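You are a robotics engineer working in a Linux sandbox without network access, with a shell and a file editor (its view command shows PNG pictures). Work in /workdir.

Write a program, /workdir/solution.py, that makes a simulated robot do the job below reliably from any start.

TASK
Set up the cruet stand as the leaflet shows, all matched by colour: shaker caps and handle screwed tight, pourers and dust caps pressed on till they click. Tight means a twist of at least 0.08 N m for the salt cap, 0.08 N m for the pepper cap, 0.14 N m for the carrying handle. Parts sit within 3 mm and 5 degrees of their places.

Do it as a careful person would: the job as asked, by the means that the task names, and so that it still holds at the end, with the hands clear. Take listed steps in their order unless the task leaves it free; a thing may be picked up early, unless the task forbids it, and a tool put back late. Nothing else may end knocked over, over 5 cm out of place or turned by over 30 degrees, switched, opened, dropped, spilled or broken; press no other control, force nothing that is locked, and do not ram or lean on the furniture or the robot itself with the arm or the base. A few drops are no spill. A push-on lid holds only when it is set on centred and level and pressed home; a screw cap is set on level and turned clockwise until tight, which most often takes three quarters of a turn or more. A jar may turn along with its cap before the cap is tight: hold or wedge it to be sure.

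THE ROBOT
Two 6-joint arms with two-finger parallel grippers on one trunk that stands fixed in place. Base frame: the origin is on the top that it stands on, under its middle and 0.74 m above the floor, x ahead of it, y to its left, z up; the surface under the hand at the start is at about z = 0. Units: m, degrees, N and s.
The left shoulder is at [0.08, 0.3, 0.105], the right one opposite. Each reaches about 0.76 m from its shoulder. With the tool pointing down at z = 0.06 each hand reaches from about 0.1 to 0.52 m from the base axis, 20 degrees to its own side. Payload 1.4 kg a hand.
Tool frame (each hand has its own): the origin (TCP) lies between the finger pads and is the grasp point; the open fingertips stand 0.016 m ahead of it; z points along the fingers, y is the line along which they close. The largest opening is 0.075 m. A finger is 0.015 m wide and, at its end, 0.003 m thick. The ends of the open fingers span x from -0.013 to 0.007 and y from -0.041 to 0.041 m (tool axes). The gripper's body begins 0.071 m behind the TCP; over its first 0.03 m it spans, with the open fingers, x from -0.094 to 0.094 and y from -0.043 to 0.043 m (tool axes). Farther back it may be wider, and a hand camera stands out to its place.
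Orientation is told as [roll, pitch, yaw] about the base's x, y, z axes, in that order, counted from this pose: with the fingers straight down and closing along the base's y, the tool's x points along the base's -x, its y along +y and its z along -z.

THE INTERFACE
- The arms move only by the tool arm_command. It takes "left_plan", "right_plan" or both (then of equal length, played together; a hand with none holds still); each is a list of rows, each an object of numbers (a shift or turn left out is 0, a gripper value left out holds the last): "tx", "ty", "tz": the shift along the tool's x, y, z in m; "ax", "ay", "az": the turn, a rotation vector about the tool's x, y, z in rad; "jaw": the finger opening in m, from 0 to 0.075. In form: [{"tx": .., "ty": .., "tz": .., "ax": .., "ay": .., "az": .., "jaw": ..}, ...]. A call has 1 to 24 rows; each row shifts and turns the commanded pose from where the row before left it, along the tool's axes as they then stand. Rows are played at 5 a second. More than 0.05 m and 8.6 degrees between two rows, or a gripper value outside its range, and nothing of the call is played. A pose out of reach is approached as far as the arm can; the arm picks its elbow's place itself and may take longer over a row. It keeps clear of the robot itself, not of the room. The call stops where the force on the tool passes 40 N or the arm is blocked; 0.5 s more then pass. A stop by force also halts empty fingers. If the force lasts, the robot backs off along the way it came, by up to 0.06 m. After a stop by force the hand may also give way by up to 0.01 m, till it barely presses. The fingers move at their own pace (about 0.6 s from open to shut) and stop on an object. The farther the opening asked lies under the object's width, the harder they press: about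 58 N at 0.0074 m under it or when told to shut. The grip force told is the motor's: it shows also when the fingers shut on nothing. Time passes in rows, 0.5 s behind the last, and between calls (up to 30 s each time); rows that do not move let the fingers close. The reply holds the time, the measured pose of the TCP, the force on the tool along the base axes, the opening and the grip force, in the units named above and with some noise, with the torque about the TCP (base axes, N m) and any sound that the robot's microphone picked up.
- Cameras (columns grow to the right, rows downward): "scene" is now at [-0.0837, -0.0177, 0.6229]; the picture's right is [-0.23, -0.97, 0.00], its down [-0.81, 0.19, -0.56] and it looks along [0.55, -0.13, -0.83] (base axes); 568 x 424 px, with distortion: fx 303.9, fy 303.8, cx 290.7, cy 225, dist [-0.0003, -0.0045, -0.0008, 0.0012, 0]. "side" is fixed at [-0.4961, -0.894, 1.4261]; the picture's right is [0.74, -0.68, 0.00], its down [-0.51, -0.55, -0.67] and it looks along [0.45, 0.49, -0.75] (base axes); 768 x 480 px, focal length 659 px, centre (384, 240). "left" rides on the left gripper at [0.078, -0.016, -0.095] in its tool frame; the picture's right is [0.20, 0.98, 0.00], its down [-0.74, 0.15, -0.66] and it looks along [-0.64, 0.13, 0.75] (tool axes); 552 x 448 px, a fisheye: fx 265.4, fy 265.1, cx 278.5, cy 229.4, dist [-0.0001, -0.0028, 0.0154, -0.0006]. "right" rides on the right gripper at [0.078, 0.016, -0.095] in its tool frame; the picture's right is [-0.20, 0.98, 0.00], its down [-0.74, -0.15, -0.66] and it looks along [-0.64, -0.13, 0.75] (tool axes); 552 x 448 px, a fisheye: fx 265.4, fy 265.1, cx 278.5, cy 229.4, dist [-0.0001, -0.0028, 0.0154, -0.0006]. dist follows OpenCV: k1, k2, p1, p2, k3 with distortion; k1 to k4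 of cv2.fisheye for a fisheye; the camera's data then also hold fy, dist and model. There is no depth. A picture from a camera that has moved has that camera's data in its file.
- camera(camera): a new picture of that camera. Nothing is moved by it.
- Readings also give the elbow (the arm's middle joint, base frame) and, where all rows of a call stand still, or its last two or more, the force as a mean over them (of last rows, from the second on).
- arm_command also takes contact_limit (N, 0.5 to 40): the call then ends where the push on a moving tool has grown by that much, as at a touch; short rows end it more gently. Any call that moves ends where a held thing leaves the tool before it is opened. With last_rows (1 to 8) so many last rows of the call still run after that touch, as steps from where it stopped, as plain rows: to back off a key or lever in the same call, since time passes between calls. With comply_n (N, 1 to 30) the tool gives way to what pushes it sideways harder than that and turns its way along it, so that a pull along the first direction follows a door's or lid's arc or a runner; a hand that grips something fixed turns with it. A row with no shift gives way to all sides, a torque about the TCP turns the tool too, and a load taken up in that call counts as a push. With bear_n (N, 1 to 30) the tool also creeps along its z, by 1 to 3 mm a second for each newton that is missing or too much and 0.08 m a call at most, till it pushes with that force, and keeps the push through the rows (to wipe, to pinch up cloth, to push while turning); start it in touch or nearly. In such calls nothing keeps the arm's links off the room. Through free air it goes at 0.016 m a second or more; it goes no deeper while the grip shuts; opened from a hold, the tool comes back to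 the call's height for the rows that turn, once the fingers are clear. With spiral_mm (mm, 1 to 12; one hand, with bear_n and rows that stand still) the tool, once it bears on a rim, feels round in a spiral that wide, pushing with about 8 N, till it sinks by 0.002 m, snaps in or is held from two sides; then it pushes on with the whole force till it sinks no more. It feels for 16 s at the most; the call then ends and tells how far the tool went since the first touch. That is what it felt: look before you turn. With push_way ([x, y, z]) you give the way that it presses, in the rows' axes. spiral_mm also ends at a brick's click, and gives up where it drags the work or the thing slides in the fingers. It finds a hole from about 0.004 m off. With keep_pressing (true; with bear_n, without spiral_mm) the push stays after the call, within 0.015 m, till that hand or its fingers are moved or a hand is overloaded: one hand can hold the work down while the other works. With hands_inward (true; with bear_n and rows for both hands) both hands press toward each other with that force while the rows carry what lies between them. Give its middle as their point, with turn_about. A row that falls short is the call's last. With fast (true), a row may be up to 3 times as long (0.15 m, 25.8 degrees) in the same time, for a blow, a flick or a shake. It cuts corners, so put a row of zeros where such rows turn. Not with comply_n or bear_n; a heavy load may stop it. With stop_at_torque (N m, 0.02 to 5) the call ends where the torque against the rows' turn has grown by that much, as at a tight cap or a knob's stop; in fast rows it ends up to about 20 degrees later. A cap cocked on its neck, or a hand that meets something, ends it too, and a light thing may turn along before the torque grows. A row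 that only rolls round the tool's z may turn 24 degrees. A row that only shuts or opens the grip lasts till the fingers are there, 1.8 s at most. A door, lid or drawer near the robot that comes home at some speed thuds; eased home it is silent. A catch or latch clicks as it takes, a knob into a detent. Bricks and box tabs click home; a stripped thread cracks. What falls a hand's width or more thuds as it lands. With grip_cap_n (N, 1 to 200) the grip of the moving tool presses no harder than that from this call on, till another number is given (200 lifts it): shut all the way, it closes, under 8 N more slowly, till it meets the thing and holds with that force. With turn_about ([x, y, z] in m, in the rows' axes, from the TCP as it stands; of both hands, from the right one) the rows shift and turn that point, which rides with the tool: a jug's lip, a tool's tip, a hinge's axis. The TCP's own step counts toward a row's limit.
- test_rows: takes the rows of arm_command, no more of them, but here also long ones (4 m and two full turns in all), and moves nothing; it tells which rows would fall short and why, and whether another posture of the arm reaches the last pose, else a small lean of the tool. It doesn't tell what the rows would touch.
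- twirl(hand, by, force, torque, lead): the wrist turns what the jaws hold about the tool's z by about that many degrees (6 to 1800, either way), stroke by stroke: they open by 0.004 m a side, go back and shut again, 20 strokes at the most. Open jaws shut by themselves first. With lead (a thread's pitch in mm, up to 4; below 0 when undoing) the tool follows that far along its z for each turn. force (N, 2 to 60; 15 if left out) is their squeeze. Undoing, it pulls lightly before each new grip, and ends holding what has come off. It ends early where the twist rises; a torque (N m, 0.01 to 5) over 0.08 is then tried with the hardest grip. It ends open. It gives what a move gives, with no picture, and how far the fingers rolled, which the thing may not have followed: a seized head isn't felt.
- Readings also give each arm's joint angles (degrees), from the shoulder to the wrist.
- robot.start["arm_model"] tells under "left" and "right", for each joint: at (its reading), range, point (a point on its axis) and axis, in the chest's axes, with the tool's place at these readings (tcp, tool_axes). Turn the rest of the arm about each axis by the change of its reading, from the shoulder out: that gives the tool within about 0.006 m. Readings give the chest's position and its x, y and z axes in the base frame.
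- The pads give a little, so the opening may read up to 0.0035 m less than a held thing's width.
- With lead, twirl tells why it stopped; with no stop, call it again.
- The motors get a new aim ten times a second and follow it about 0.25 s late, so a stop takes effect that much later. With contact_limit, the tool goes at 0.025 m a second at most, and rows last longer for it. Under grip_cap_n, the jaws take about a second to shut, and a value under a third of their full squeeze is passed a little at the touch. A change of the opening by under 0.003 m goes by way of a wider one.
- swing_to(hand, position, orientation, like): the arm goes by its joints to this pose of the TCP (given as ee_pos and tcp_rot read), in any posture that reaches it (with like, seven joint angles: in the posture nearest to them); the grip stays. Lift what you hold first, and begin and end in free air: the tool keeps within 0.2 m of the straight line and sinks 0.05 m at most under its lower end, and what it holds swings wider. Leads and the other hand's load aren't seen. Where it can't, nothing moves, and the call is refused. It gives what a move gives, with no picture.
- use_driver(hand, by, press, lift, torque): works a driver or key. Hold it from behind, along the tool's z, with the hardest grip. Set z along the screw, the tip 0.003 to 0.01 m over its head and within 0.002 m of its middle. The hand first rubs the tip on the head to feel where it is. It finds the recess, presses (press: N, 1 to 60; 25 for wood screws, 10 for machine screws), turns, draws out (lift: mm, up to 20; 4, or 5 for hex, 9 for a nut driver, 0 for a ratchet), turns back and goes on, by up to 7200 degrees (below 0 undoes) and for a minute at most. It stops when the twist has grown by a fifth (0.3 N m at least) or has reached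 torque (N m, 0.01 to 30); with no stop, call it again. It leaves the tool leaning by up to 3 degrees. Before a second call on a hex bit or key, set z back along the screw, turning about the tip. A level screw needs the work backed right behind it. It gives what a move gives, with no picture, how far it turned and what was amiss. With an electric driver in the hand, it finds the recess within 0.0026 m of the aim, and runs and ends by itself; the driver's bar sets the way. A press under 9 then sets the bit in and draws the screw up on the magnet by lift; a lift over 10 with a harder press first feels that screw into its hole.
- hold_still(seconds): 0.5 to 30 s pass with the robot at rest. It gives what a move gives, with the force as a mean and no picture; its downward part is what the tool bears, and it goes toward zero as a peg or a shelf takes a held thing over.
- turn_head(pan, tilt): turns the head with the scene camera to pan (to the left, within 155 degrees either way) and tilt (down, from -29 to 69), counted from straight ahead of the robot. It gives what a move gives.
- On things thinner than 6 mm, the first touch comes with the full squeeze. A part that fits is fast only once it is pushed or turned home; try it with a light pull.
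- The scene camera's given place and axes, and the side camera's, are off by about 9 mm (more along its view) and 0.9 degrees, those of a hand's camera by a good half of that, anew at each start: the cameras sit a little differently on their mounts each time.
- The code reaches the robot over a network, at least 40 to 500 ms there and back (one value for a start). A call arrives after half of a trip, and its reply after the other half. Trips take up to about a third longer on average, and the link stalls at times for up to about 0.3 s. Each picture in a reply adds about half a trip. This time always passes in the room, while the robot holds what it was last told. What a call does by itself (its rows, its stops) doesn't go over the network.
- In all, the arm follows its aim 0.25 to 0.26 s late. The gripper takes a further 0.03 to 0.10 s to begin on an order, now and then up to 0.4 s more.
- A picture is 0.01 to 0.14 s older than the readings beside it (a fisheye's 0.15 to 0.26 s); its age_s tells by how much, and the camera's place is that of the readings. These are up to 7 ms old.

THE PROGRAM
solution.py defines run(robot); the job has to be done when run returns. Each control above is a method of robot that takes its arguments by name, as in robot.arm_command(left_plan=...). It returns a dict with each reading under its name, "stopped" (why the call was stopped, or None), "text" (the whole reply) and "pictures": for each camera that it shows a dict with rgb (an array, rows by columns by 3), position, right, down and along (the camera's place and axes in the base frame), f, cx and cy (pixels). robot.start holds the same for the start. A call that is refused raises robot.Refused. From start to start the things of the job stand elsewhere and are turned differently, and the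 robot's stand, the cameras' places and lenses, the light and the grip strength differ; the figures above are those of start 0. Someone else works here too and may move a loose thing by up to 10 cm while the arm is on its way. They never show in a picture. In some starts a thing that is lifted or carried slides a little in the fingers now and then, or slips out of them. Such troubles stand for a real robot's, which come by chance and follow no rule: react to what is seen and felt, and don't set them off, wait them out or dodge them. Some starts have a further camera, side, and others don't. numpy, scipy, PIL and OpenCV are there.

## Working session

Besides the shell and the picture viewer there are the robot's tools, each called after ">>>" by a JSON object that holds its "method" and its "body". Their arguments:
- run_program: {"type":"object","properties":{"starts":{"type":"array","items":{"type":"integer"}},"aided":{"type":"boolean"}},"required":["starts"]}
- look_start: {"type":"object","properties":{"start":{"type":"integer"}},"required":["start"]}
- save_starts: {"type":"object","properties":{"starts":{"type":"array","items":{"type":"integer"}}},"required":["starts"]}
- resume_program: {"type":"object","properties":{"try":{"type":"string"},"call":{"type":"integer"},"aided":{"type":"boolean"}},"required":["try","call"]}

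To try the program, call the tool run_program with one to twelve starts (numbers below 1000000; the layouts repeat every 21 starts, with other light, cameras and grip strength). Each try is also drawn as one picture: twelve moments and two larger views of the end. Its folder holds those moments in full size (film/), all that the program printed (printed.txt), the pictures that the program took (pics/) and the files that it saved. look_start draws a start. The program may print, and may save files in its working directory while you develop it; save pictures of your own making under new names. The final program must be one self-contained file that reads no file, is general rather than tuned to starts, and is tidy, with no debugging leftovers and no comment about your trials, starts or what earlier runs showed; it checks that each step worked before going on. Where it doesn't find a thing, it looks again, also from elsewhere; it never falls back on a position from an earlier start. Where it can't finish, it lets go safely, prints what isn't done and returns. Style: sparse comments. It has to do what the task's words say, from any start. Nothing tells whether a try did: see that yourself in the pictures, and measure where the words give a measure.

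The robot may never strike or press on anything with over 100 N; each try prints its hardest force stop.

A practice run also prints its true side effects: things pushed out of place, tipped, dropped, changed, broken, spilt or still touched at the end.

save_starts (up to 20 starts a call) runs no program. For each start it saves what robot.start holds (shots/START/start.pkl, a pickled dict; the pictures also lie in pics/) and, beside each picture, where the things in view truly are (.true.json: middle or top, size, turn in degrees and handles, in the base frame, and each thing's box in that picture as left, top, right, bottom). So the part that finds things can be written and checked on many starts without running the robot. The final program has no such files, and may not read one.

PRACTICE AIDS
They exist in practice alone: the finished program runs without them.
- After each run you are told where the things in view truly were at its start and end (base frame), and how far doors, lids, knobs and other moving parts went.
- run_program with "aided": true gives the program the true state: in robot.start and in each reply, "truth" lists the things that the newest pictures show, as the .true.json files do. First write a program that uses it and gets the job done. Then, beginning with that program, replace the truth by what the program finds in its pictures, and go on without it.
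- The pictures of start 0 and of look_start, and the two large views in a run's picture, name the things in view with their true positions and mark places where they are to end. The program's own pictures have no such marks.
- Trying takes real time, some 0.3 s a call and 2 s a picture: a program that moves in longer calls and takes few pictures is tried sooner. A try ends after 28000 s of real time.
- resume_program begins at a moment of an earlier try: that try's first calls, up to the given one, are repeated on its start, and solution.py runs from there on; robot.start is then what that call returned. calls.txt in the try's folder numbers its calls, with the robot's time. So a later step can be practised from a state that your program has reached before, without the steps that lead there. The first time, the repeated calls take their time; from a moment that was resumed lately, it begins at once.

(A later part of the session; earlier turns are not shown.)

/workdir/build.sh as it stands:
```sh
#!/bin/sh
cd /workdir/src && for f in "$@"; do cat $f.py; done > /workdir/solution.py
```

```bash
cd /workdir; cat src/dev.py; cat tools/t.sh tools/ov.py tools/replay.py tools/u.py; ls tools runs
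```

```text
# ---- development only
import pickle, re, os, traceback


class Logged:
    def __init__(s, robot):
        s.r = robot; s.start = robot.start; s.Refused = robot.Refused; s.log = [('start', {}, robot.start)]; s.truth = {}; s.note(robot.start); s.t = 0

    def note(s, r):
        for t in r.get('truth', []): s.truth[t['name']] = t
        s.t = r.get('time_s', getattr(s, 't', 0)); s.last = r if 'time_s' in r else s.last

    def __getattr__(s, name):
        def f(**k):
            try:
                r = getattr(s.r, name)(**k)
            except s.Refused as e:
                s.log.append((name, k, {'refused': str(e)})); print('REFUSED', name, e); raise
            s.log.append((name, k, r)); s.note(r); odd(name, r)
            return r
        return f

    def save(s):
        out = []
        for n, k, r in s.log:
            r = dict(r)
            if 'pictures' in r: r['pictures'] = {c: dict(p, rgb=cv2.imencode('.png', p['rgb'])[1]) for c, p in r['pictures'].items()}
            out.append((n, k, r))
        pickle.dump(out, open('log.pkl', 'wb'))


np.set_printoptions(suppress=True, precision=2, linewidth=220)


def true_pose(t, body):
    tilt, yaw = t.get('tilt', 0), t['yaw']
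    if 'base' in t['name'] or 'board' in t['name']:
        return pose((t['centre'][0], t['centre'][1], t['foot_top_z'][0]), rotz(yaw + 90))
    R = rotz(yaw) @ (rotx(tilt) if 'handle' in t['name'] else roty(tilt))
    return pose(np.array(t['centre']) - R @ body.shape.middle, R)


def from_truth(job, truth):
    b = job.bench
    b.board.put(true_pose(truth['cruet board'], b.board), spread(8, 0.5, 0.05, 1))
    job.base.put(true_pose(truth['cruet base'], job.base), spread(1, 0.2, 0.05, 0.5), b.board)
    for s in job.seats:
        t = s.thing; T = true_pose(truth[t.name], t)
        t.put(T, spread(5, 0.2, 0.1, 5) if tilt_of(T) < 1 or tilt_of(T) > 179 else spread(5, 3, 8, 10), b.board)


DEV = {}


def odd(name, r):
    if name == 'camera': return
    lines = [l for l in r['text'].split('\n') if not re.match(r'(time_s|left_|right_|chest|head pan|truth|(left|right) joints allow|stops so far|heard)', l) and l.strip()]
    if lines or r['stopped'] or r.get('heard'): trace('   TEXT', (r['stopped'] or ' / '.join(lines))[:110], r.get('heard') or '')


def trace(*a, seat=None, level=0):
    if 'robot' not in DEV: return
    r = DEV['robot']; extra = ''
    if seat and seat.thing.local is None: seat = None
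    if seat and r.truth:
        m = seat.miss(); t, h = r.truth[seat.thing.name], r.truth[seat.host.name if seat.host.name != 'base' else 'cruet base']
        H = true_pose(dict(h, tilt=0), seat.host); S = H @ seat.local
        d = (np.array(t['centre']) - apply(S, seat.thing.shape.middle)) * 1000
        e = (seat.thing.centre() - apply(seat.pose(), seat.thing.shape.middle)) * 1000
        extra = f"| est {e.round(1)} t{tilt_of(m):.1f} y{yaw_of(m):.1f} true {d.round(0)} t{t['tilt']} y{wrap(t['yaw'] - h['yaw']):.0f}"
    elif seat:
        m = seat.miss(); extra = f"| est {(m[:3, 3] * 1000).round(1)} t{tilt_of(m):.1f} y{yaw_of(m):.1f}"
    print(f"[{len(r.log) - 1} {r.t:.0f}s]", *[np.round(x, 1) if isinstance(x, (np.ndarray, float)) else x for x in a], extra, file=DEV['out'], flush=True)


def hook(robot):
    DEV['robot'] = robot = Logged(robot); DEV['out'] = open('trace.txt', 'w'); depth = [0]
    look = Bench.look

    def plain(x):
        if isinstance(x, (Body, Linkage)): return ('member', x.belief.members.index(x))
        if isinstance(x, Grip): return ('grip', vars(x))
        if isinstance(x, (list, tuple)): return ('list', [plain(y) for y in x])
        return ('raw', x)

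    def record(cls, name):
        f = getattr(cls, name)

        def g(self, *a, **k):
            if not depth[0]:
                robot.log[-1][2].setdefault('events', []).append((cls.__name__, name, plain(self) if cls is Body else plain(a[0].grip) if cls is Job else None, plain(a), {n: plain(v) for n, v in k.items()}))
            depth[0] += 1
            try: return f(self, *a, **k)
            finally: depth[0] -= 1
        setattr(cls, name, g)

    def logged_look(self, *cameras, **k):
        out = look(self, *cameras, **k); log = robot.log
        for k, view in enumerate(self.views[-len(cameras):]):
            mine = [s for s in out if s.view is view]
            log[len(log) - len(cameras) + k][2]['overlay'] = [(s.body.name, s.uv.astype(np.float32), s.support, s.filled, s.share) for s in mine]
            if quality(mine) < 0.42: trace('   POOR VIEW', k, '%.2f' % quality(mine))
        return out
    Bench.look = logged_look
    for cls, names in ((Job, ('attach', 'detach')), (Body, ('loosen', 'put')), (Bench, ('look', 'views_from'))):
        for name in names: record(cls, name)
    return robot
#!/bin/sh
# t.sh RUN [first-call last-call] [grep -v pattern]
awk -v a=${2:-0} -v b=${3:-99999} '{n=substr($1,2)+0; if(n>=a&&n<=b)print}' /workdir/runs/$1/trace.txt | grep -v -E "${4:-guess}" | sed -e 's/np.float64//g' -e 's/np.float32//g' -e 's/[()]//g' -e 's/  */ /g' -e 's/\[ /[/g' -e 's/ \]/]/g' -e 's/\. / /g' -e 's/\.\]/]/g' -e 's/\(\.[0-9][0-9]\)[0-9]*/\1/g' | cut -c1-170
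"""ov.py RUN cols size idx[:name[:half]] ... -> overlays"""
from u import *
L=load(sys.argv[1]); cols,size=int(sys.argv[2]),int(sys.argv[3]); ims=[]
for a in sys.argv[4:]:
    a=a.split(':'); i=int(a[0])
    while L[i][0]!='camera': i-=1
    n,k,r=L[i]; im=bright(r['pictures'][k['camera']]['rgb']); ov=r.get('overlay',[])
    c,h=np.array(im.shape[1::-1])/2,im.shape[1]/2
    if len(a)>1:
        m=[o for o in ov if a[1].replace('_',' ') in o[0]]
        if m: uv=m[0][1]; c=(uv.min(0)+uv.max(0))/2; h=float(a[2]) if len(a)>2 else max(np.ptp(uv,axis=0).max()*.7,30)
    s=size/2/h; M=np.array([[s,0,(.5-c[0]+h)*s-.5],[0,s,(.5-c[1]+h)*s-.5]]); im=cv2.warpAffine(im,M,(size,size),flags=cv2.INTER_CUBIC)
    for o in ov: dots(im,o[1]@M[:,:2].T+M[:,2],(0,255,255) if o[2]>.3 else (255,0,255),1,.8)
    if k['camera']!='scene': im=im[::-1,::-1].copy()
    cv2.putText(im,f"{i} {k['camera']}",(3,14),0,.5,(0,255,255),1); ims.append(im)
    print(i,' '.join(f"{o[0][:9]}:{o[2]:.2f}/{o[3]:.2f}" for o in ov))
tile(ims,cols)
"""replays the belief part of a logged try; cb(job, index, views, sightings, truth) after each look"""
from u import *
SRC=[n for n in 'geo vision parts belief arm bench find things plan job dev x5'.split() if os.path.exists(f'/workdir/src/{n}.py')]
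use(*SRC)
time.sleep=lambda s:None
def replay(L,cb,upto=10**9):
    class Rp:
        start=L[0][2]; i=0
        def camera(s,camera): s.i+=1; assert L[s.i][1]['camera']==camera; return L[s.i][2]
    r=Rp(); job=Job(r); b=job.bench; M=b.belief.members; truth={}
    def un(x):
        k,v=x
        if k=='member': return M[v]
        if k=='list': return [un(y) for y in v]
        if k=='grip': g=Grip(0,0,0,0); vars(g).update(v); return g
        return v
    done=-1
    while r.i<min(len(L),upto):
        if done<r.i:
            done=r.i
            for t in L[r.i][2].get('truth',[]): truth[t['name']]=t
            for cls,name,me,a,k in L[r.i][2].get('events',[]):
                a=un(a); k={n:un(v) for n,v in k.items()}
                if cls=='Body':
                    if r.i==0: continue
                    getattr(un(me),name)(*a,**k)
                elif cls=='Job':
                    a[0].grip=un(me) if me else a[1].grips[9] if name=='attach' else a[0].grip
                    getattr(job,name)(*a,**k)
                elif name=='views_from':
                    for arm,v in zip(a,b.views_from(*a)):
                        if r.i<3: v.shapes=[]; b.belief.align([v],arm.fingers,[])
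                else:
                    S=b.look(*a,**k)
                    for t in L[r.i][2].get('truth',[]): truth[t['name']]=t
                    cb(job,r.i,b.views[-len(a):],S,truth)
            if done<r.i: continue
        r.i+=1
        if r.i>=len(L): break
        n,k,rep=L[r.i]
        if n=='turn_head': b.head.local=None
        if 'left_ee_pos' in rep: [a.take(rep) for a in b.arms]
    return job
"""offline helpers on the current sources"""
import sys,pickle,glob,time,os
def use(*names):
    src=''.join(open(f'/workdir/src/{n}.py').read() for n in names)
    open('/tmp/cur.py','w').write(src); exec(compile(src,'/tmp/cur.py','exec'),sys._getframe(1).f_globals)
import numpy as np,cv2
np.set_printoptions(suppress=True,linewidth=220,precision=2)
def load(run):
    L=pickle.load(open(glob.glob(f'/workdir/runs/{run}*/log.pkl')[0] if not os.path.exists(f'/workdir/runs/{run}/log.pkl') else f'/workdir/runs/{run}/log.pkl','rb'))
    for n,k,r in L:
        for p in r.get('pictures',{}).values(): p['rgb']=cv2.imdecode(p['rgb'],-1)
    return L
def bright(rgb,g=.7): return (255*(np.asarray(rgb)[:,:,2::-1]/255.)**g).astype(np.uint8)
def tile(ims,cols,size=None,name='out/m.png'):
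    if size: ims=[cv2.resize(i,size,interpolation=cv2.INTER_AREA) for i in ims]
    ims=list(ims)
    while len(ims)%cols: ims.append(ims[0]*0)
    cv2.imwrite('/workdir/'+name,np.vstack([np.hstack(ims[i:i+cols]) for i in range(0,len(ims),cols)]))
def dots(im,uv,col,scale,r=.9):
    for p in uv:
        if np.all(np.abs(p)<5000): cv2.circle(im,(int((p[0]+.5)*scale*16-8),int((p[1]+.5)*scale*16-8)),int(r*16),col,-1,cv2.LINE_AA,4)
import json
def truths(n):
    T={}
    for m in (n,n+21,n-21):
        for f in glob.glob(f'/workdir/shots/{m}/pics/*.true.json'):
            j=json.load(open(f))
            for x in (j if isinstance(j,list) else j['things']): T.setdefault(x['name'],x)
    return T
class Still:
    def __init__(s,n): s.start=pickle.load(open(f'/workdir/shots/{n}/start.pkl','rb'))
runs:
003_start0
004_start0
005_start0
005_start1
006_start0
007_start0
007_start1
008_start0
008_start1
009_start13
009_start6
010_start0
011_start0
011_start1
012_start0
012_start1
013_start3
013_start4
013_start6

tools:
a1.py
a2.py
b1.py
b2.py
b3.py
b4.py
b5.py
b6.py
c1.py
c2.py
c3.py
c4.py
c5.py
c6.py
c7.py
c8.py
cam.py
col.py
crop.py
d1.py
drift.py
e1.py
fake.py
fitlib.py
jq.py
kin.py
lay.py
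lib.py
m.py
ov.py
p1.py
r0.py
replay.py
shape.py
sheet.py
t.sh
tr.sh
u.py
```

```bash
cd /workdir; ./build.sh geo vision parts belief arm bench things plan job dev x5; python -c "import ast;ast.parse(open('solution.py').read())"
```

```text
(no output)
```

>>> {"method": "run_program", "body": {"starts": [3,4,6], "aided": true}}

```text
start 3: the program ran to its end; ended at 44 s after 23 calls; force stops 0; side effects: none; picture: runs/014_start3/film.png
truly, at the start (base frame, m): oil cruet middle [0.481, 0.122, 0.071], turned -76.0 degrees; vinegar cruet middle [0.419, -0.238, 0.071], turned -115.0 degrees; salt shaker middle [0.353, 0.141, 0.047], turned -26.0 degrees; pepper shaker middle [0.35, -0.27, 0.047], turned -177.0 degrees; oil pourer middle [0.417, 0.248, 0.039], turned -175.0 degrees; oil dust cap middle [0.332, 0.23, 0.023], turned 15.0 degrees; vinegar pourer middle [0.427, -0.373, 0.041], turned -90.0 degrees; vinegar dust cap middle [0.29, -0.359, 0.023], turned -111.0 degrees; salt cap middle [0.272, 0.05, 0.02], turned -170.0 degrees; pepper cap middle [0.171, -0.212, 0.008], turned 12.0 degrees; carrying handle middle [0.205, -0.44, 0.113], turned -153.0 degrees; cruet base middle [0.407, -0.088, 0.032], turned -90.0 degrees; cruet board middle [0.367, -0.088, 0.019], turned -90.0 degrees; red striped towel middle [0.355, 0.532, 0.019], its own corners [[0.329, 0.619, 0.013], [0.264, 0.499, 0.001], [0.342, 0.423, 0.002], [0.528, 0.572, 0.002]], 31% lying open; cruet leaflet middle [0.659, -0.172, 0.133], turned -90.0 degrees; green napkin middle [0.099, 0.583, 0.02], its own corners [[0.121, 0.568, 0.001], [0.083, 0.463, 0.001], [0.146, 0.543, 0.011], [0.082, 0.727, 0.001]], 18% lying open
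truly, at the end (base frame, m): oil cruet middle [0.481, 0.122, 0.071], turned -76.0 degrees; vinegar cruet middle [0.419, -0.238, 0.071], turned -115.0 degrees; salt shaker middle [0.353, 0.141, 0.047], turned -26.0 degrees; pepper shaker middle [0.35, -0.27, 0.047], turned -177.0 degrees; oil pourer middle [0.417, 0.248, 0.039], turned -175.0 degrees; oil dust cap middle [0.332, 0.23, 0.023], turned 15.0 degrees; vinegar pourer middle [0.427, -0.373, 0.041], turned -90.0 degrees; vinegar dust cap middle [0.29, -0.359, 0.023], turned -111.0 degrees; salt cap middle [0.272, 0.05, 0.02], turned -170.0 degrees; pepper cap middle [0.171, -0.212, 0.008], turned 12.0 degrees; carrying handle middle [0.205, -0.44, 0.113], turned -153.0 degrees; red striped towel middle [0.355, 0.532, 0.019], its own corners [[0.329, 0.619, 0.013], [0.264, 0.499, 0.001], [0.342, 0.423, 0.002], [0.528, 0.572, 0.002]], 31% lying open; green napkin middle [0.099, 0.583, 0.02], its own corners [[0.121, 0.568, 0.001], [0.083, 0.463, 0.001], [0.146, 0.543, 0.011], [0.082, 0.727, 0.001]], 18% lying open
Traceback (most recent call last):
  File "solution.py", line 1929, in run
    job.prepare(); job.finder.update()
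                   ~~~~~~~~~~~~~~~~~^^
  File "solution.py", line 1906, in update
    b.peer(arm, around(vec(*p), 0.06), 0.3, 50); b.look(arm, None)
    ~~~~~~^^^^^^^^^^^^^^^^^^^^^^^^^^^^^^^^^^^^^
  File "solution.py", line 1216, in peer
    self.drive(arm, paths, arm.OPEN)
    ~~~~~~~~~~^^^^^^^^^^^^^^^^^^^^^^
  File "solution.py", line 1147, in drive
    raise Trouble(f'the {arm.side} arm was stopped on its way')
<run_path>.Trouble: the right arm was stopped on its way

start 4: the program ran to its end; ended at 740 s after 449 calls; force stops 0; side effects: none; picture: runs/014_start4/film.png
truly, at the start (base frame, m): oil cruet middle [0.402, 0.105, 0.071], turned -67.0 degrees; vinegar cruet middle [0.399, -0.196, 0.071], turned 78.0 degrees; salt shaker middle [0.273, 0.096, 0.047], turned 6.0 degrees; pepper shaker middle [0.311, -0.296, 0.047], turned 106.0 degrees; oil pourer middle [0.339, 0.18, 0.039], turned 132.0 degrees; oil dust cap middle [0.257, 0.232, 0.023], turned -90.0 degrees; vinegar pourer middle [0.427, -0.379, 0.039], turned -170.0 degrees; vinegar dust cap middle [0.257, -0.402, 0.023], turned 173.0 degrees; salt cap middle [0.174, 0.133, 0.02], turned 77.0 degrees; pepper cap middle [0.145, -0.212, 0.017], turned 118.0 degrees; carrying handle middle [0.239, -0.485, 0.101], turned -162.0 degrees; cruet base middle [0.357, -0.038, 0.032], turned -90.0 degrees; cruet leaflet middle [0.601, -0.09, 0.133], turned -88.0 degrees; cruet board middle [0.317, -0.038, 0.019], turned -90.0 degrees; red striped towel middle [0.305, 0.582, 0.019], its own corners [[0.279, 0.669, 0.013], [0.214, 0.549, 0.001], [0.292, 0.473, 0.002], [0.478, 0.622, 0.002]], 31% lying open
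truly, at the end (base frame, m): oil cruet middle [0.402, 0.105, 0.071], turned -67.0 degrees; vinegar cruet middle [0.399, -0.196, 0.071], turned 78.0 degrees; salt shaker middle [0.317, 0.02, 0.057], turned -4.0 degrees; pepper shaker middle [0.317, -0.096, 0.057], turned 90.0 degrees; oil pourer middle [0.339, 0.18, 0.039], turned 132.0 degrees; oil dust cap middle [0.257, 0.232, 0.023], turned -90.0 degrees; vinegar pourer middle [0.427, -0.379, 0.039], turned -170.0 degrees; vinegar dust cap middle [0.257, -0.402, 0.023], turned 173.0 degrees; salt cap middle [0.317, 0.02, 0.087], turned -50.0 degrees; pepper cap middle [0.145, -0.212, 0.017], turned 118.0 degrees; carrying handle middle [0.239, -0.485, 0.101], turned -162.0 degrees; red striped towel middle [0.305, 0.582, 0.019], its own corners [[0.279, 0.669, 0.013], [0.214, 0.549, 0.001], [0.292, 0.473, 0.002], [0.478, 0.622, 0.002]], 31% lying open; green napkin middle [0.049, 0.633, 0.02], its own corners [[0.071, 0.618, 0.001], [0.033, 0.513, 0.001], [0.096, 0.593, 0.011], [0.032, 0.777, 0.001]], 18% lying open; cruet base middle [0.357, -0.038, 0.032], turned -90.0 degrees; cruet board middle [0.317, -0.038, 0.019], turned -90.0 degrees
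pepper cap: the fingers do not come to rest round the pepper cap
pepper cap: the pepper cap is not seen where it should be
pepper cap: the pepper cap is not seen where it should be
pepper cap: the fingers do not come to rest round the pepper cap
pepper cap: the pepper cap is not seen where it should be
pepper cap: the pepper cap is not seen where it should be
pepper cap: the pepper cap is not seen where it should be
done 3 t 740.0

start 6: the program ran to its end; ended at 1331 s after 777 calls; force stops 0; side effects: none; picture: runs/014_start6/film.png
truly, at the start (base frame, m): oil cruet middle [0.482, 0.129, 0.071], turned 162.0 degrees; vinegar cruet middle [0.415, -0.247, 0.071], turned 26.0 degrees; salt shaker middle [0.328, 0.081, 0.047], turned 139.0 degrees; pepper shaker middle [0.347, -0.278, 0.047], turned -90.0 degrees; oil pourer middle [0.447, 0.266, 0.039], turned -22.0 degrees; oil dust cap middle [0.279, 0.187, 0.023], turned 8.0 degrees; vinegar pourer middle [0.477, -0.317, 0.039], turned 10.0 degrees; vinegar dust cap middle [0.308, -0.324, 0.023], turned -96.0 degrees; salt cap middle [0.218, 0.126, 0.02], turned 58.0 degrees; pepper cap middle [0.222, -0.213, 0.02], turned -60.0 degrees; carrying handle middle [0.077, -0.432, 0.007], turned 94.0 degrees; cruet board middle [0.367, -0.088, 0.019], turned -90.0 degrees; cruet base middle [0.407, -0.088, 0.032], turned -90.0 degrees; red striped towel middle [0.355, 0.532, 0.019], its own corners [[0.329, 0.619, 0.013], [0.264, 0.499, 0.001], [0.342, 0.423, 0.002], [0.528, 0.572, 0.002]], 31% lying open; cruet leaflet middle [0.66, -0.103, 0.133], turned -91.0 degrees; green napkin middle [0.099, 0.583, 0.02], its own corners [[0.121, 0.568, 0.001], [0.083, 0.463, 0.001], [0.146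, 0.543, 0.011], [0.082, 0.727, 0.001]], 18% lying open
truly, at the end (base frame, m): oil cruet middle [0.443, -0.03, 0.081], turned 180.0 degrees; vinegar cruet middle [0.443, -0.146, 0.081], turned 0.0 degrees; salt shaker middle [0.367, -0.03, 0.057], turned 87.0 degrees; pepper shaker middle [0.367, -0.146, 0.057], turned -93.0 degrees; oil pourer middle [0.443, -0.03, 0.153], turned -56.0 degrees; oil dust cap middle [0.443, -0.03, 0.177], turned 0.0 degrees; vinegar pourer middle [0.443, -0.146, 0.153], turned 41.0 degrees; vinegar dust cap middle [0.443, -0.146, 0.177], turned -63.0 degrees; salt cap middle [0.367, -0.03, 0.087], turned 176.0 degrees; pepper cap middle [0.367, -0.146, 0.087], turned 123.0 degrees; carrying handle middle [0.077, -0.432, 0.007], turned 94.0 degrees; red striped towel middle [0.355, 0.532, 0.019], its own corners [[0.329, 0.619, 0.013], [0.264, 0.499, 0.001], [0.342, 0.423, 0.002], [0.528, 0.572, 0.002]], 31% lying open; green napkin middle [0.099, 0.583, 0.02], its own corners [[0.121, 0.568, 0.001], [0.083, 0.463, 0.001], [0.146, 0.543, 0.011], [0.082, 0.727, 0.001]], 18% lying open; cruet base middle [0.407, -0.088, 0.032], turned -90.0 degrees; cruet board middle [0.367, -0.088, 0.019], turned -90.0 degrees
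salt shaker: the salt shaker is not seen where it should be
REFOUND carrying handle [0.077, -0.432, 0.007] 92 [ 0.08 -0.44  0.01]
salt shaker: the salt shaker is not seen where it should be
REFOUND carrying handle [0.077, -0.432, 0.007] 92 [ 0.08 -0.43  0.01]
salt shaker: the salt shaker is not seen where it should be
REFOUND carrying handle [0.077, -0.432, 0.007] 92 [ 0.09 -0.43 -0.  ]
salt cap: the right hand cannot reach there
vinegar cruet: the left arm finds no way back
carrying handle: the right arm was stopped on its way
carrying handle: the right arm was stopped on its way
carrying handle: the right arm was stopped on its way
carrying handle: the right arm was stopped on its way
carrying handle: the right arm was stopped on its way
carrying handle: the right arm was stopped on its way
carrying handle: the right arm was stopped on its way
done 10 t 1330.5
```

```bash
cd /workdir; cat runs/014_start3/trace.txt | grep -v guess; tail -8 runs/014_start3/calls.txt | cut -c1-200; echo; tools/t.sh 014_start6 0 200 'guess|sees|hold changed'
```

```text
16 24.5 s arm_command
17 30.2 s arm_command
18 30.6 s camera
19 36.5 s arm_command
20 38.5 s arm_command
21 39.0 s camera
22 41.0 s turn_head
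23 43.8 s arm_command

[27 39s] POOR VIEW 0 0.36 
[32 51s] == salt shaker 
[32 51s] pick left 20 34.0 
[37 57s] TROUBLE the salt shaker is not seen where it should be 
[43 67s] == salt shaker 
[43 67s] pick right 20 34.0 
[48 75s] TROUBLE the salt shaker is not seen where it should be 
[55 86s] == salt shaker 
[55 86s] pick right 10 34.0 
[62 97s] reach miss [3.4 -0.9 7.9] 
[64 100s] TROUBLE the salt shaker is not seen where it should be 
[70 110s] == salt shaker 
[70 110s] pick left 30 34.0 
[78 122s] reach miss [1.1 -0.3 1.1] 
[79 124s] width 37.8 38.0 
[98 155s] entry miss [-0.5 -1.9] tilt 0.5 yaw -0.5 h 10.7 | est [-0.2 -2.5 28.7] t1.5 y89.5 true [0 -2 28] t2 y-180
[106 168s] entry miss [0.4 -0.2] tilt 0.2 yaw 0.2 h 10.6 | est [0.8 -0.7 28.6] t1.4 y90.2 true [1 -0 28] t2 y-180
[107 172s] in 8 | est [0.2 0.3 15.6] t0.4 y90.3 true [0 -0 15] t3 y-180
[110 175s] down | est [-0.3 -0.4 1] t0.5 y89.5 true [0 -0 1] t2 y-180
[115 181s] released | est [-0.4 0.2 -0.7] t0.2 y91.4 true [0 1 0] t0 y-180
[115 181s] DONE | est [-0.4 0.2 -0.7] t0.2 y91.4 true [0 1 0] t0 y-180
[115 181s] == pepper shaker 
[115 181s] pick right 30 34.0 
[123 196s] reach miss [2.6 -0.1 0.1] 
[124 198s] width 37.6 38.0 
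[141 224s] entry miss [0.6 -1.2] tilt 0.6 yaw 0.1 h 13.0 | est [1.8 -0.7 31] t1.7 y-89.9 true [2 -1 31] t1 y-1
[148 236s] entry miss [1.2 1.5] tilt 0.7 yaw 0.1 h 9.6 | est [1.8 1.4 27.6] t2.2 y-89.9 true [2 1 28] t1 y-1
[158 253s] entry miss [1.1 -1.1] tilt 0.4 yaw -0.1 h 11.8 | est [1.9 -0.4 29.8] t1.9 y-90.1 true [2 -1 29] t1 y-2
[164 262s] entry miss [0.1 -0.9] tilt 1.3 yaw -0.9 h 10.6 | est [1.5 -0 28.6] t0.6 y-90.9 true [2 0 29] t1 y-2
[165 267s] in 8 | est [0 -1.2 11.5] t2.4 y-90.9 true [1 0 13] t3 y-2
[168 270s] down | est [0.4 -1.4 -0.2] t1.4 y-90.8 true [0 0 0] t1 y-1
[174 277s] released | est [0.3 -0.4 -0.3] t0.6 y-91.4 true [0 0 0] t0 y-1
[174 277s] DONE | est [0.3 -0.4 -0.3] t0.6 y-91.4 true [0 0 0] t0 y-1
[174 277s] == salt cap 
[174 277s] pick right 10 8.0 
[182 293s] reach miss [4 -1.9 5.2] 
[184 296s] reach miss [0.6 -1.6 -1.3] 
[185 299s] width 33.8 35.0 
```

View /workdir/runs/014_start6/film.png

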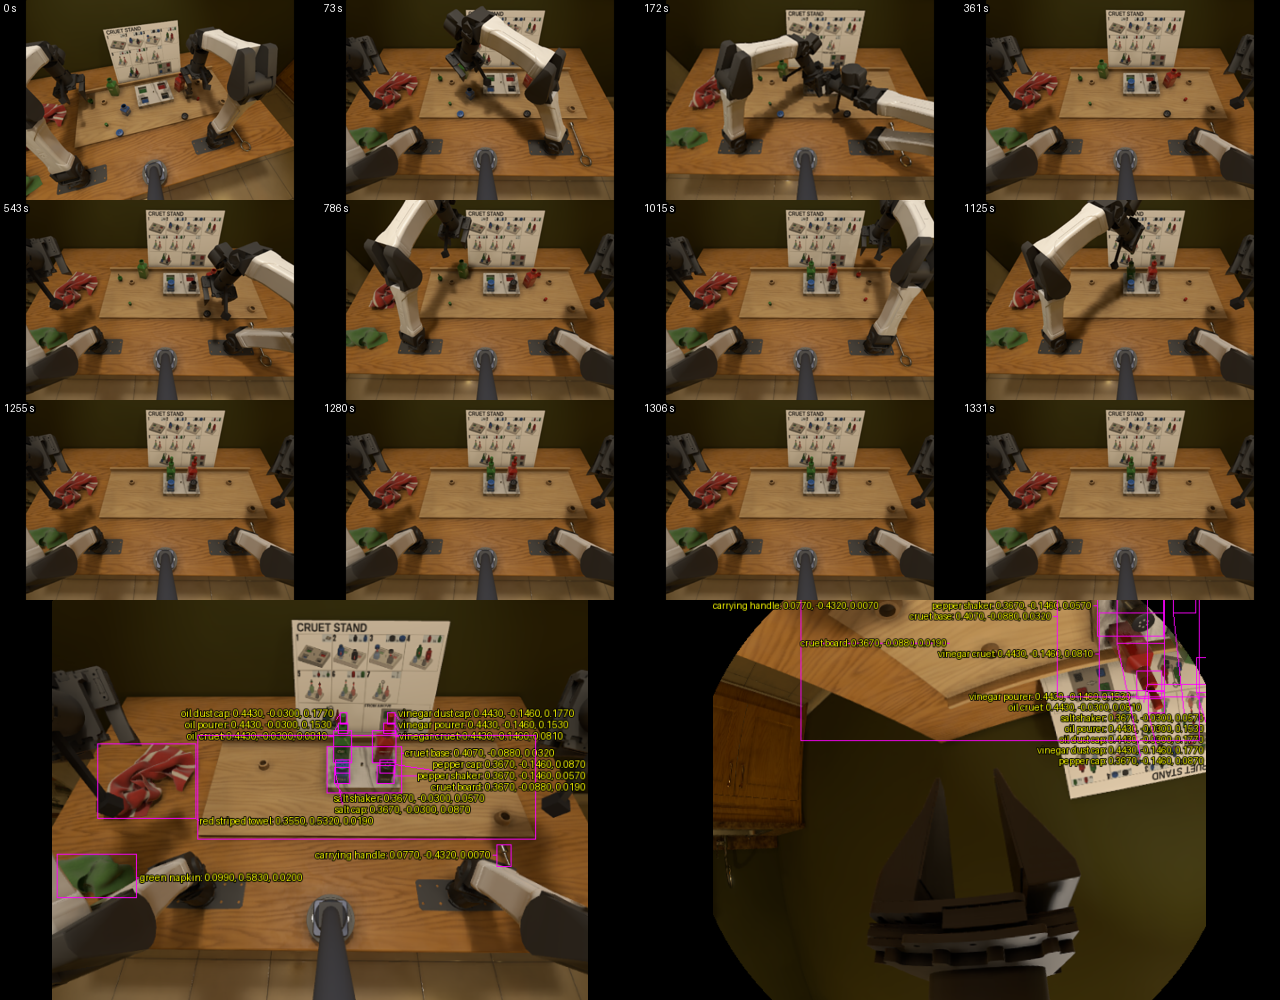

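```bash
cd /workdir; tools/t.sh 014_start6 200 500 'guess|sees|hold changed' | cut -c1-150
```

```text
[201 324s] entry miss [-0.6 -1] tilt 0.4 yaw 0.1 h 5.9 | est [1.2 -0.5 18.6] t0.8 y-89.9 true [1 0 18] t1 y-91
[207 333s] entry miss [0 -0.8] tilt 0.7 yaw 0.5 h 10.5 | est [1 0.1 23.2] t1.4 y-89.5 true [1 0 23] t1 y-91
[208 337s] in 8 | est [0.2 -0.8 8.3] t1.2 y-89.5 true [1 0 8] t1 y-92
[211 340s] down | est [-0.2 -0.5 8.5] t0.7 y-88.3 true [0 1 8] t0 y-91
[212 344s] turn 30.0 lag 1.2 M 0.1 w 33.8 | est [0.1 0 8] t0.0 y-88.3 true [0 1 8] t1 y-119
[213 346s] turn 60.0 lag 0.6 M 0.1 w 33.8 | est [0.1 0 8] t0.0 y-88.3 true [0 1 8] t1 y-150
[215 348s] TROUBLE the right hand cannot reach there 
[220 360s] == salt cap 
[220 360s] stroke right 20 6.0 140 
[224 370s] reach miss [0.6 1 -0] 
[225 372s] width 33.9 35.0 
[226 375s] turn 30.0 lag 0.4 M 0.2 w 33.9 | est [-0.4 -0.2 7.4] t0.3 y-146.1 true [0 0 7] t1 y-177
[227 377s] turn 60.0 lag 0.2 M 0.1 w 33.9 | est [-0.4 -0.2 7.4] t0.3 y-146.1 true [0 0 7] t1 y152
[228 380s] turn 90.0 lag 0.5 M 0.1 w 33.9 | est [-0.4 -0.2 7.4] t0.3 y-146.1 true [0 -1 7] t1 y122
[229 382s] turn 120.0 lag 0.2 M 0.1 w 33.9 | est [-0.4 -0.2 7.4] t0.3 y-146.1 true [-1 -1 7] t1 y92
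[230 384s] turn 140.0 lag 0.0 M 0.1 w 33.9 | est [-0.4 -0.2 7.4] t0.3 y-146.1 true [-1 -1 7] t1 y72
[235 389s] stroke done False | est [0 -0.2 6.8] t0.1 y75.0 true [0 0 6] t0 y72
[235 389s] stroke right 20 6.0 140 
[239 398s] reach miss [-2.4 2.5 -3.1] 
[241 401s] reach miss [3.3 -1 0.4] 
[242 404s] width 34.1 35.0 
[243 407s] turn 30.0 lag 0.3 M 0.1 w 34.1 | est [0.1 -0.2 6.5] t0.4 y79.1 true [-1 0 6] t1 y42
[244 409s] turn 60.0 lag 0.1 M 0.1 w 34.1 | est [0.1 -0.2 6.5] t0.4 y79.1 true [-1 1 6] t1 y12
[245 412s] turn 90.0 lag 0.3 M 0.1 w 34.1 | est [0.1 -0.2 6.5] t0.4 y79.1 true [-1 1 6] t1 y-18
[246 414s] turn 120.0 lag 0.1 M 0.1 w 34.1 | est [0.1 -0.2 6.5] t0.4 y79.1 true [0 1 6] t1 y-48
[247 416s] turn 140.0 lag -0.0 M 0.1 w 34.1 | est [0.1 -0.2 6.5] t0.4 y79.1 true [0 1 5] t1 y-68
[251 420s] stroke done False | est [-0.1 -0.2 5.4] t0.1 y-61.2 true [0 0 5] t0 y-69
[251 420s] stroke right 20 6.0 150 
[257 431s] reach miss [-1.5 2.4 -0.1] 
[258 434s] width 34.1 35.0 
[259 436s] turn 30.0 lag 0.3 M 0.1 w 34.1 | est [-0.1 -0.1 5.3] t0.3 y-60.7 true [1 0 5] t1 y-98
[260 439s] turn 60.0 lag 0.6 M 0.2 w 34.1 | est [-0.1 -0.1 5.3] t0.3 y-60.7 true [0 0 5] t1 y-127
[261 441s] turn 90.0 lag 0.6 M 0.1 w 34.1 | est [-0.1 -0.1 5.3] t0.3 y-60.7 true [0 -1 5] t1 y-158
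[262 444s] turn 120.0 lag 0.4 M 0.1 w 34.1 | est [-0.1 -0.1 5.3] t0.3 y-60.7 true [-1 -1 4] t1 y172
[263 446s] turn 150.0 lag 0.4 M 0.1 w 34.1 | est [-0.1 -0.1 5.3] t0.3 y-60.7 true [-1 -1 4] t1 y141
[267 450s] stroke done False | est [-0 -0.1 4.2] t0.1 y147.7 true [0 0 4] t0 y142
[267 450s] stroke right 30 6.0 150 
[272 461s] reach miss [-2.9 1.4 -1.9] 
[273 464s] width 34.6 35.0 
[274 466s] turn 30.0 lag 0.5 M 0.1 w 34.6 | est [-0.1 -0.2 4.2] t0.0 y149.8 true [0 0 4] t0 y112
[275 468s] turn 60.0 lag 0.6 M 0.1 w 34.6 | est [-0.1 -0.2 4.2] t0.0 y149.8 true [0 0 3] t0 y83
[276 471s] turn 90.0 lag 0.5 M 0.1 w 34.6 | est [-0.1 -0.2 4.2] t0.0 y149.8 true [-1 -1 3] t1 y52
[277 473s] turn 120.0 lag 0.3 M 0.2 w 34.6 | est [-0.1 -0.2 4.2] t0.0 y149.8 true [-1 0 3] t1 y22
[278 476s] turn 150.0 lag 0.5 M 0.1 w 34.6 | est [-0.1 -0.2 4.2] t0.0 y149.8 true [-1 0 3] t1 y-8
[283 481s] stroke done False | est [-0.1 -0.3 3] t0.2 y0.4 true [0 0 3] t0 y-8
[283 481s] stroke right 20 6.0 150 
[288 492s] reach miss [0.3 2.5 0.8] 
[289 494s] width 34.1 35.0 
[290 496s] turn 30.0 lag 0.4 M 0.1 w 34.1 | est [-0.1 -0.1 3.1] t0.1 y1.1 true [0 0 2] t1 y-36
[291 499s] turn 60.0 lag 0.6 M 0.1 w 34.1 | est [-0.1 -0.1 3.1] t0.1 y1.1 true [0 0 2] t0 y-66
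[292 501s] turn 90.0 lag 0.6 M 0.1 w 34.1 | est [-0.1 -0.1 3.1] t0.1 y1.1 true [0 0 2] t0 y-96
[293 504s] turn 120.0 lag 0.4 M 0.1 w 34.1 | est [-0.1 -0.1 3.1] t0.1 y1.1 true [0 -1 2] t1 y-126
[294 506s] turn 150.0 lag 0.2 M 0.1 w 34.1 | est [-0.1 -0.1 3.1] t0.1 y1.1 true [0 0 2] t1 y-157
[298 510s] stroke done False | est [-0 -0.2 1.8] t0.2 y-149.5 true [0 0 1] t0 y-157
[298 510s] stroke right 20 6.0 150 
[303 521s] reach miss [-1.7 2.1 -0.1] 
[304 523s] width 34.2 35.0 
[305 526s] turn 30.0 lag 0.3 M 0.1 w 34.2 | est [-0.1 -0.1 2] t0.1 y-149.4 true [1 0 1] t1 y174
[306 528s] turn 60.0 lag 0.7 M 0.2 w 34.2 | est [-0.1 -0.1 2] t0.1 y-149.4 true [0 0 1] t1 y144
[307 531s] turn 90.0 lag 0.6 M 0.2 w 34.2 | est [-0.1 -0.1 2] t0.1 y-149.4 true [0 -1 1] t1 y114
[308 533s] turn 120.0 lag 2.5 M 0.5 w 34.4 | est [-0.1 -0.1 2] t0.1 y-149.4 true [-1 -1 1] t1 y89
[309 535s] turn 125.0 lag 2.0 M 0.4 w 34.2 | est [-0.1 -0.1 2] t0.1 y-149.4 true [-1 0 1] t1 y89
[314 539s] stroke done True | est [0.1 -0.3 0.9] t0.2 y86.1 true [0 0 -0] t0 y89
[314 539s] DONE | est [0.1 -0.3 0.9] t0.2 y86.1 true [0 0 -0] t0 y89
[314 539s] == pepper cap 
[314 539s] pick right 10 8.0 
[321 549s] reach miss [1 -2.1 0.1] 
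[322 552s] width 34.1 35.0 
[339 579s] entry miss [0 0.1] tilt 0.4 yaw -0.3 h 12.4 | est [0.3 0.1 25.1] t1.8 y37.2 true [0 0 24] t2 y35
[340 584s] in 8 | est [-0.5 0.3 8.4] t1.1 y37.1 true [0 0 8] t1 y35
[343 586s] down | est [-0.1 -0.2 8.4] t1.4 y37.6 true [0 0 8] t0 y35
[344 590s] turn 30.0 lag 0.9 M 0.1 w 34.1 | est [0 0.1 8] t0.0 y37.6 true [0 0 8] t1 y7
[350 594s] released | est [-0.4 -0.2 8.1] t0.2 y8.1 true [0 0 8] t0 y6
[350 594s] stroke right 10 6.0 190 
[356 614s] reach miss [-0.8 0.6 3.1] 
[358 617s] reach miss [0.6 0.9 1.9] 
[359 619s] width 34.2 35.0 
[360 622s] turn 30.0 lag 0.6 M 0.1 w 34.2 | est [-0.5 -0.3 8] t0.2 y8.4 true [1 0 8] t1 y-21
[361 624s] turn 60.0 lag 0.9 M 0.1 w 34.2 | est [-0.5 -0.3 8] t0.2 y8.4 true [0 0 7] t0 y-50
[362 627s] turn 90.0 lag 0.7 M 0.1 w 34.2 | est [-0.5 -0.3 8] t0.2 y8.4 true [-1 0 7] t1 y-81
[363 629s] turn 120.0 lag 0.8 M 0.1 w 34.2 | est [-0.5 -0.3 8] t0.2 y8.4 true [0 0 6] t1 y-111
[364 632s] turn 150.0 lag 0.5 M 0.1 w 34.2 | est [-0.5 -0.3 8] t0.2 y8.4 true [-1 0 7] t2 y-141
[365 634s] turn 180.0 lag 0.6 M 0.1 w 34.2 | est [-0.5 -0.3 8] t0.2 y8.4 true [-1 1 6] t2 y-171
[366 636s] turn 190.0 lag 0.7 M 0.1 w 34.2 | est [-0.5 -0.3 8] t0.2 y8.4 true [-1 1 6] t2 y179
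[371 640s] stroke done False | est [-0.1 0 6] t0.1 y177.5 true [0 0 6] t0 y179
[371 640s] stroke right 10 6.0 190 
[376 652s] reach miss [-1 1.5 2.2] 
[377 654s] width 34.1 35.0 
[378 657s] turn 30.0 lag 0.4 M 0.1 w 33.9 | est [-0.2 -0.1 6.3] t0.2 y177.8 true [1 0 6] t1 y150
[379 660s] turn 60.0 lag 1.0 M 0.1 w 33.9 | est [-0.2 -0.1 6.3] t0.2 y177.8 true [0 0 6] t0 y121
[380 662s] turn 90.0 lag 1.0 M 0.1 w 33.9 | est [-0.2 -0.1 6.3] t0.2 y177.8 true [0 0 6] t0 y92
[381 664s] turn 120.0 lag 0.9 M 0.1 w 33.9 | est [-0.2 -0.1 6.3] t0.2 y177.8 true [-1 0 5] t1 y61
[382 667s] turn 150.0 lag 1.1 M 0.1 w 33.9 | est [-0.2 -0.1 6.3] t0.2 y177.8 true [0 0 5] t1 y31
[383 669s] turn 180.0 lag 0.6 M 0.1 w 33.9 | est [-0.2 -0.1 6.3] t0.2 y177.8 true [-1 0 4] t2 y0
[384 671s] turn 190.0 lag 0.8 M 0.1 w 33.9 | est [-0.2 -0.1 6.3] t0.2 y177.8 true [-1 0 4] t2 y-10
[388 675s] stroke done False | est [-0.1 -0 4.5] t0.1 y-12.3 true [0 0 5] t0 y-10
[388 675s] stroke right 10 6.0 190 
[394 687s] reach miss [0.7 1.2 3.1] 
[396 690s] reach miss [0.2 -0.4 0] 
[397 693s] width 34.1 35.0 
[398 696s] turn 30.0 lag 0.4 M 0.2 w 34.1 | est [-0.2 -0.1 4.7] t0.1 y-12.4 true [0 0 4] t0 y-38
[399 698s] turn 60.0 lag 0.7 M 0.1 w 34.1 | est [-0.2 -0.1 4.7] t0.1 y-12.4 true [-1 1 4] t1 y-68
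[400 700s] turn 90.0 lag 0.8 M 0.2 w 34.1 | est [-0.2 -0.1 4.7] t0.1 y-12.4 true [0 1 3] t1 y-98
[401 703s] turn 120.0 lag 0.9 M 0.1 w 34.1 | est [-0.2 -0.1 4.7] t0.1 y-12.4 true [0 1 4] t1 y-128
[402 705s] turn 150.0 lag 0.6 M 0.1 w 34.1 | est [-0.2 -0.1 4.7] t0.1 y-12.4 true [0 1 3] t1 y-158
[403 708s] turn 180.0 lag 0.6 M 0.1 w 34.1 | est [-0.2 -0.1 4.7] t0.1 y-12.4 true [-1 0 4] t1 y172
[404 710s] turn 190.0 lag 0.5 M 0.1 w 34.1 | est [-0.2 -0.1 4.7] t0.1 y-12.4 true [-1 0 3] t1 y161
[408 713s] stroke done False | est [-0.2 -0.1 3.1] t0.1 y157.2 true [0 0 3] t0 y162
[408 713s] stroke right 10 6.0 190 
[413 725s] reach miss [-1.6 0.2 -2.7] 
[414 728s] width 34.2 35.0 
[415 730s] turn 30.0 lag 0.5 M 0.1 w 34.2 | est [-0.3 -0.3 3] t0.2 y157.0 true [0 1 3] t0 y132
[416 732s] turn 60.0 lag 0.7 M 0.1 w 34.2 | est [-0.3 -0.3 3] t0.2 y157.0 true [0 1 3] t1 y104
[417 735s] turn 90.0 lag 0.7 M 0.1 w 34.2 | est [-0.3 -0.3 3] t0.2 y157.0 true [0 1 2] t1 y74
[418 737s] turn 120.0 lag 0.8 M 0.2 w 34.2 | est [-0.3 -0.3 3] t0.2 y157.0 true [0 1 2] t1 y43
[419 740s] turn 150.0 lag 0.6 M 0.1 w 34.2 | est [-0.3 -0.3 3] t0.2 y157.0 true [0 0 2] t0 y13
[420 742s] turn 180.0 lag 0.7 M 0.1 w 34.2 | est [-0.3 -0.3 3] t0.2 y157.0 true [-1 0 2] t0 y-18
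[421 744s] turn 190.0 lag 0.7 M 0.1 w 34.2 | est [-0.3 -0.3 3] t0.2 y157.0 true [-1 0 2] t1 y-28
[426 749s] stroke done False | est [-0.2 -0 1.3] t0.1 y-34.2 true [0 0 1] t0 y-28
[426 749s] stroke right 10 6.0 190 
[431 760s] reach miss [0.9 0.9 2.6] 
[432 763s] width 33.9 35.0 
[433 765s] turn 30.0 lag 0.6 M 0.1 w 33.9 | est [-0.3 -0.3 1.2] t0.1 y-33.9 true [0 0 1] t0 y-56
[434 768s] turn 60.0 lag 0.7 M 0.1 w 33.9 | est [-0.3 -0.3 1.2] t0.1 y-33.9 true [-1 1 1] t1 y-86
[435 770s] turn 90.0 lag 0.8 M 0.1 w 33.9 | est [-0.3 -0.3 1.2] t0.1 y-33.9 true [0 1 1] t1 y-116
[436 773s] turn 120.0 lag 1.8 M 0.3 w 33.9 | est [-0.3 -0.3 1.2] t0.1 y-33.9 true [0 1 1] t1 y-144
[437 774s] turn 125.0 lag 3.4 M 0.6 w 33.9 | est [-0.3 -0.3 1.2] t0.1 y-33.9 true [-1 1 1] t1 y-145
[441 778s] stroke done True | est [0 -0.4 0.3] t0.2 y-157.2 true [0 0 -0] t0 y-144
[441 778s] DONE | est [0 -0.4 0.3] t0.2 y-157.2 true [0 0 -0] t0 y-144
[441 778s] == oil cruet 
[441 778s] pick left 30 55.0 
[449 791s] reach miss [2.8 -2.3 4.2] 
[451 794s] reach miss [-1.1 -0.5 0.3] 
[452 797s] width 45.8 46.0 
[472 829s] entry miss [-1.9 2.8] tilt 0.8 yaw 0.2 h 8.3 | est [-1 2.6 26.3] t0.5 y-179.8 true [-2 2 25] t1 y-91
[477 836s] entry miss [0.3 0.3] tilt 0.4 yaw -0.0 h 10.7 | est [0.2 -0.1 28.7] t1.2 y180.0 true [-1 -0 28] t1 y-91
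[478 841s] in 8 | est [-0.4 0.2 19.8] t0.5 y-179.9 true [-1 -0 19] t1 y-91
[481 844s] down | est [0.1 0.1 0.6] t0.3 y-179.7 true [-1 -0 0] t1 y-91
[486 849s] released | est [0.2 0.3 0.2] t0.4 y179.3 true [0 -0 0] t0 y-91
[486 849s] DONE | est [0.2 0.3 0.2] t0.4 y179.3 true [0 -0 0] t0 y-91
[486 849s] == vinegar cruet 
[486 849s] pick right 10 55.0 
[486 849s] TROUBLE the left arm finds no way back 
[492 866s] == vinegar cruet 
[492 866s] pick right 20 55.0 
[499 876s] reach miss [3.8 2.4 2.5] 
```

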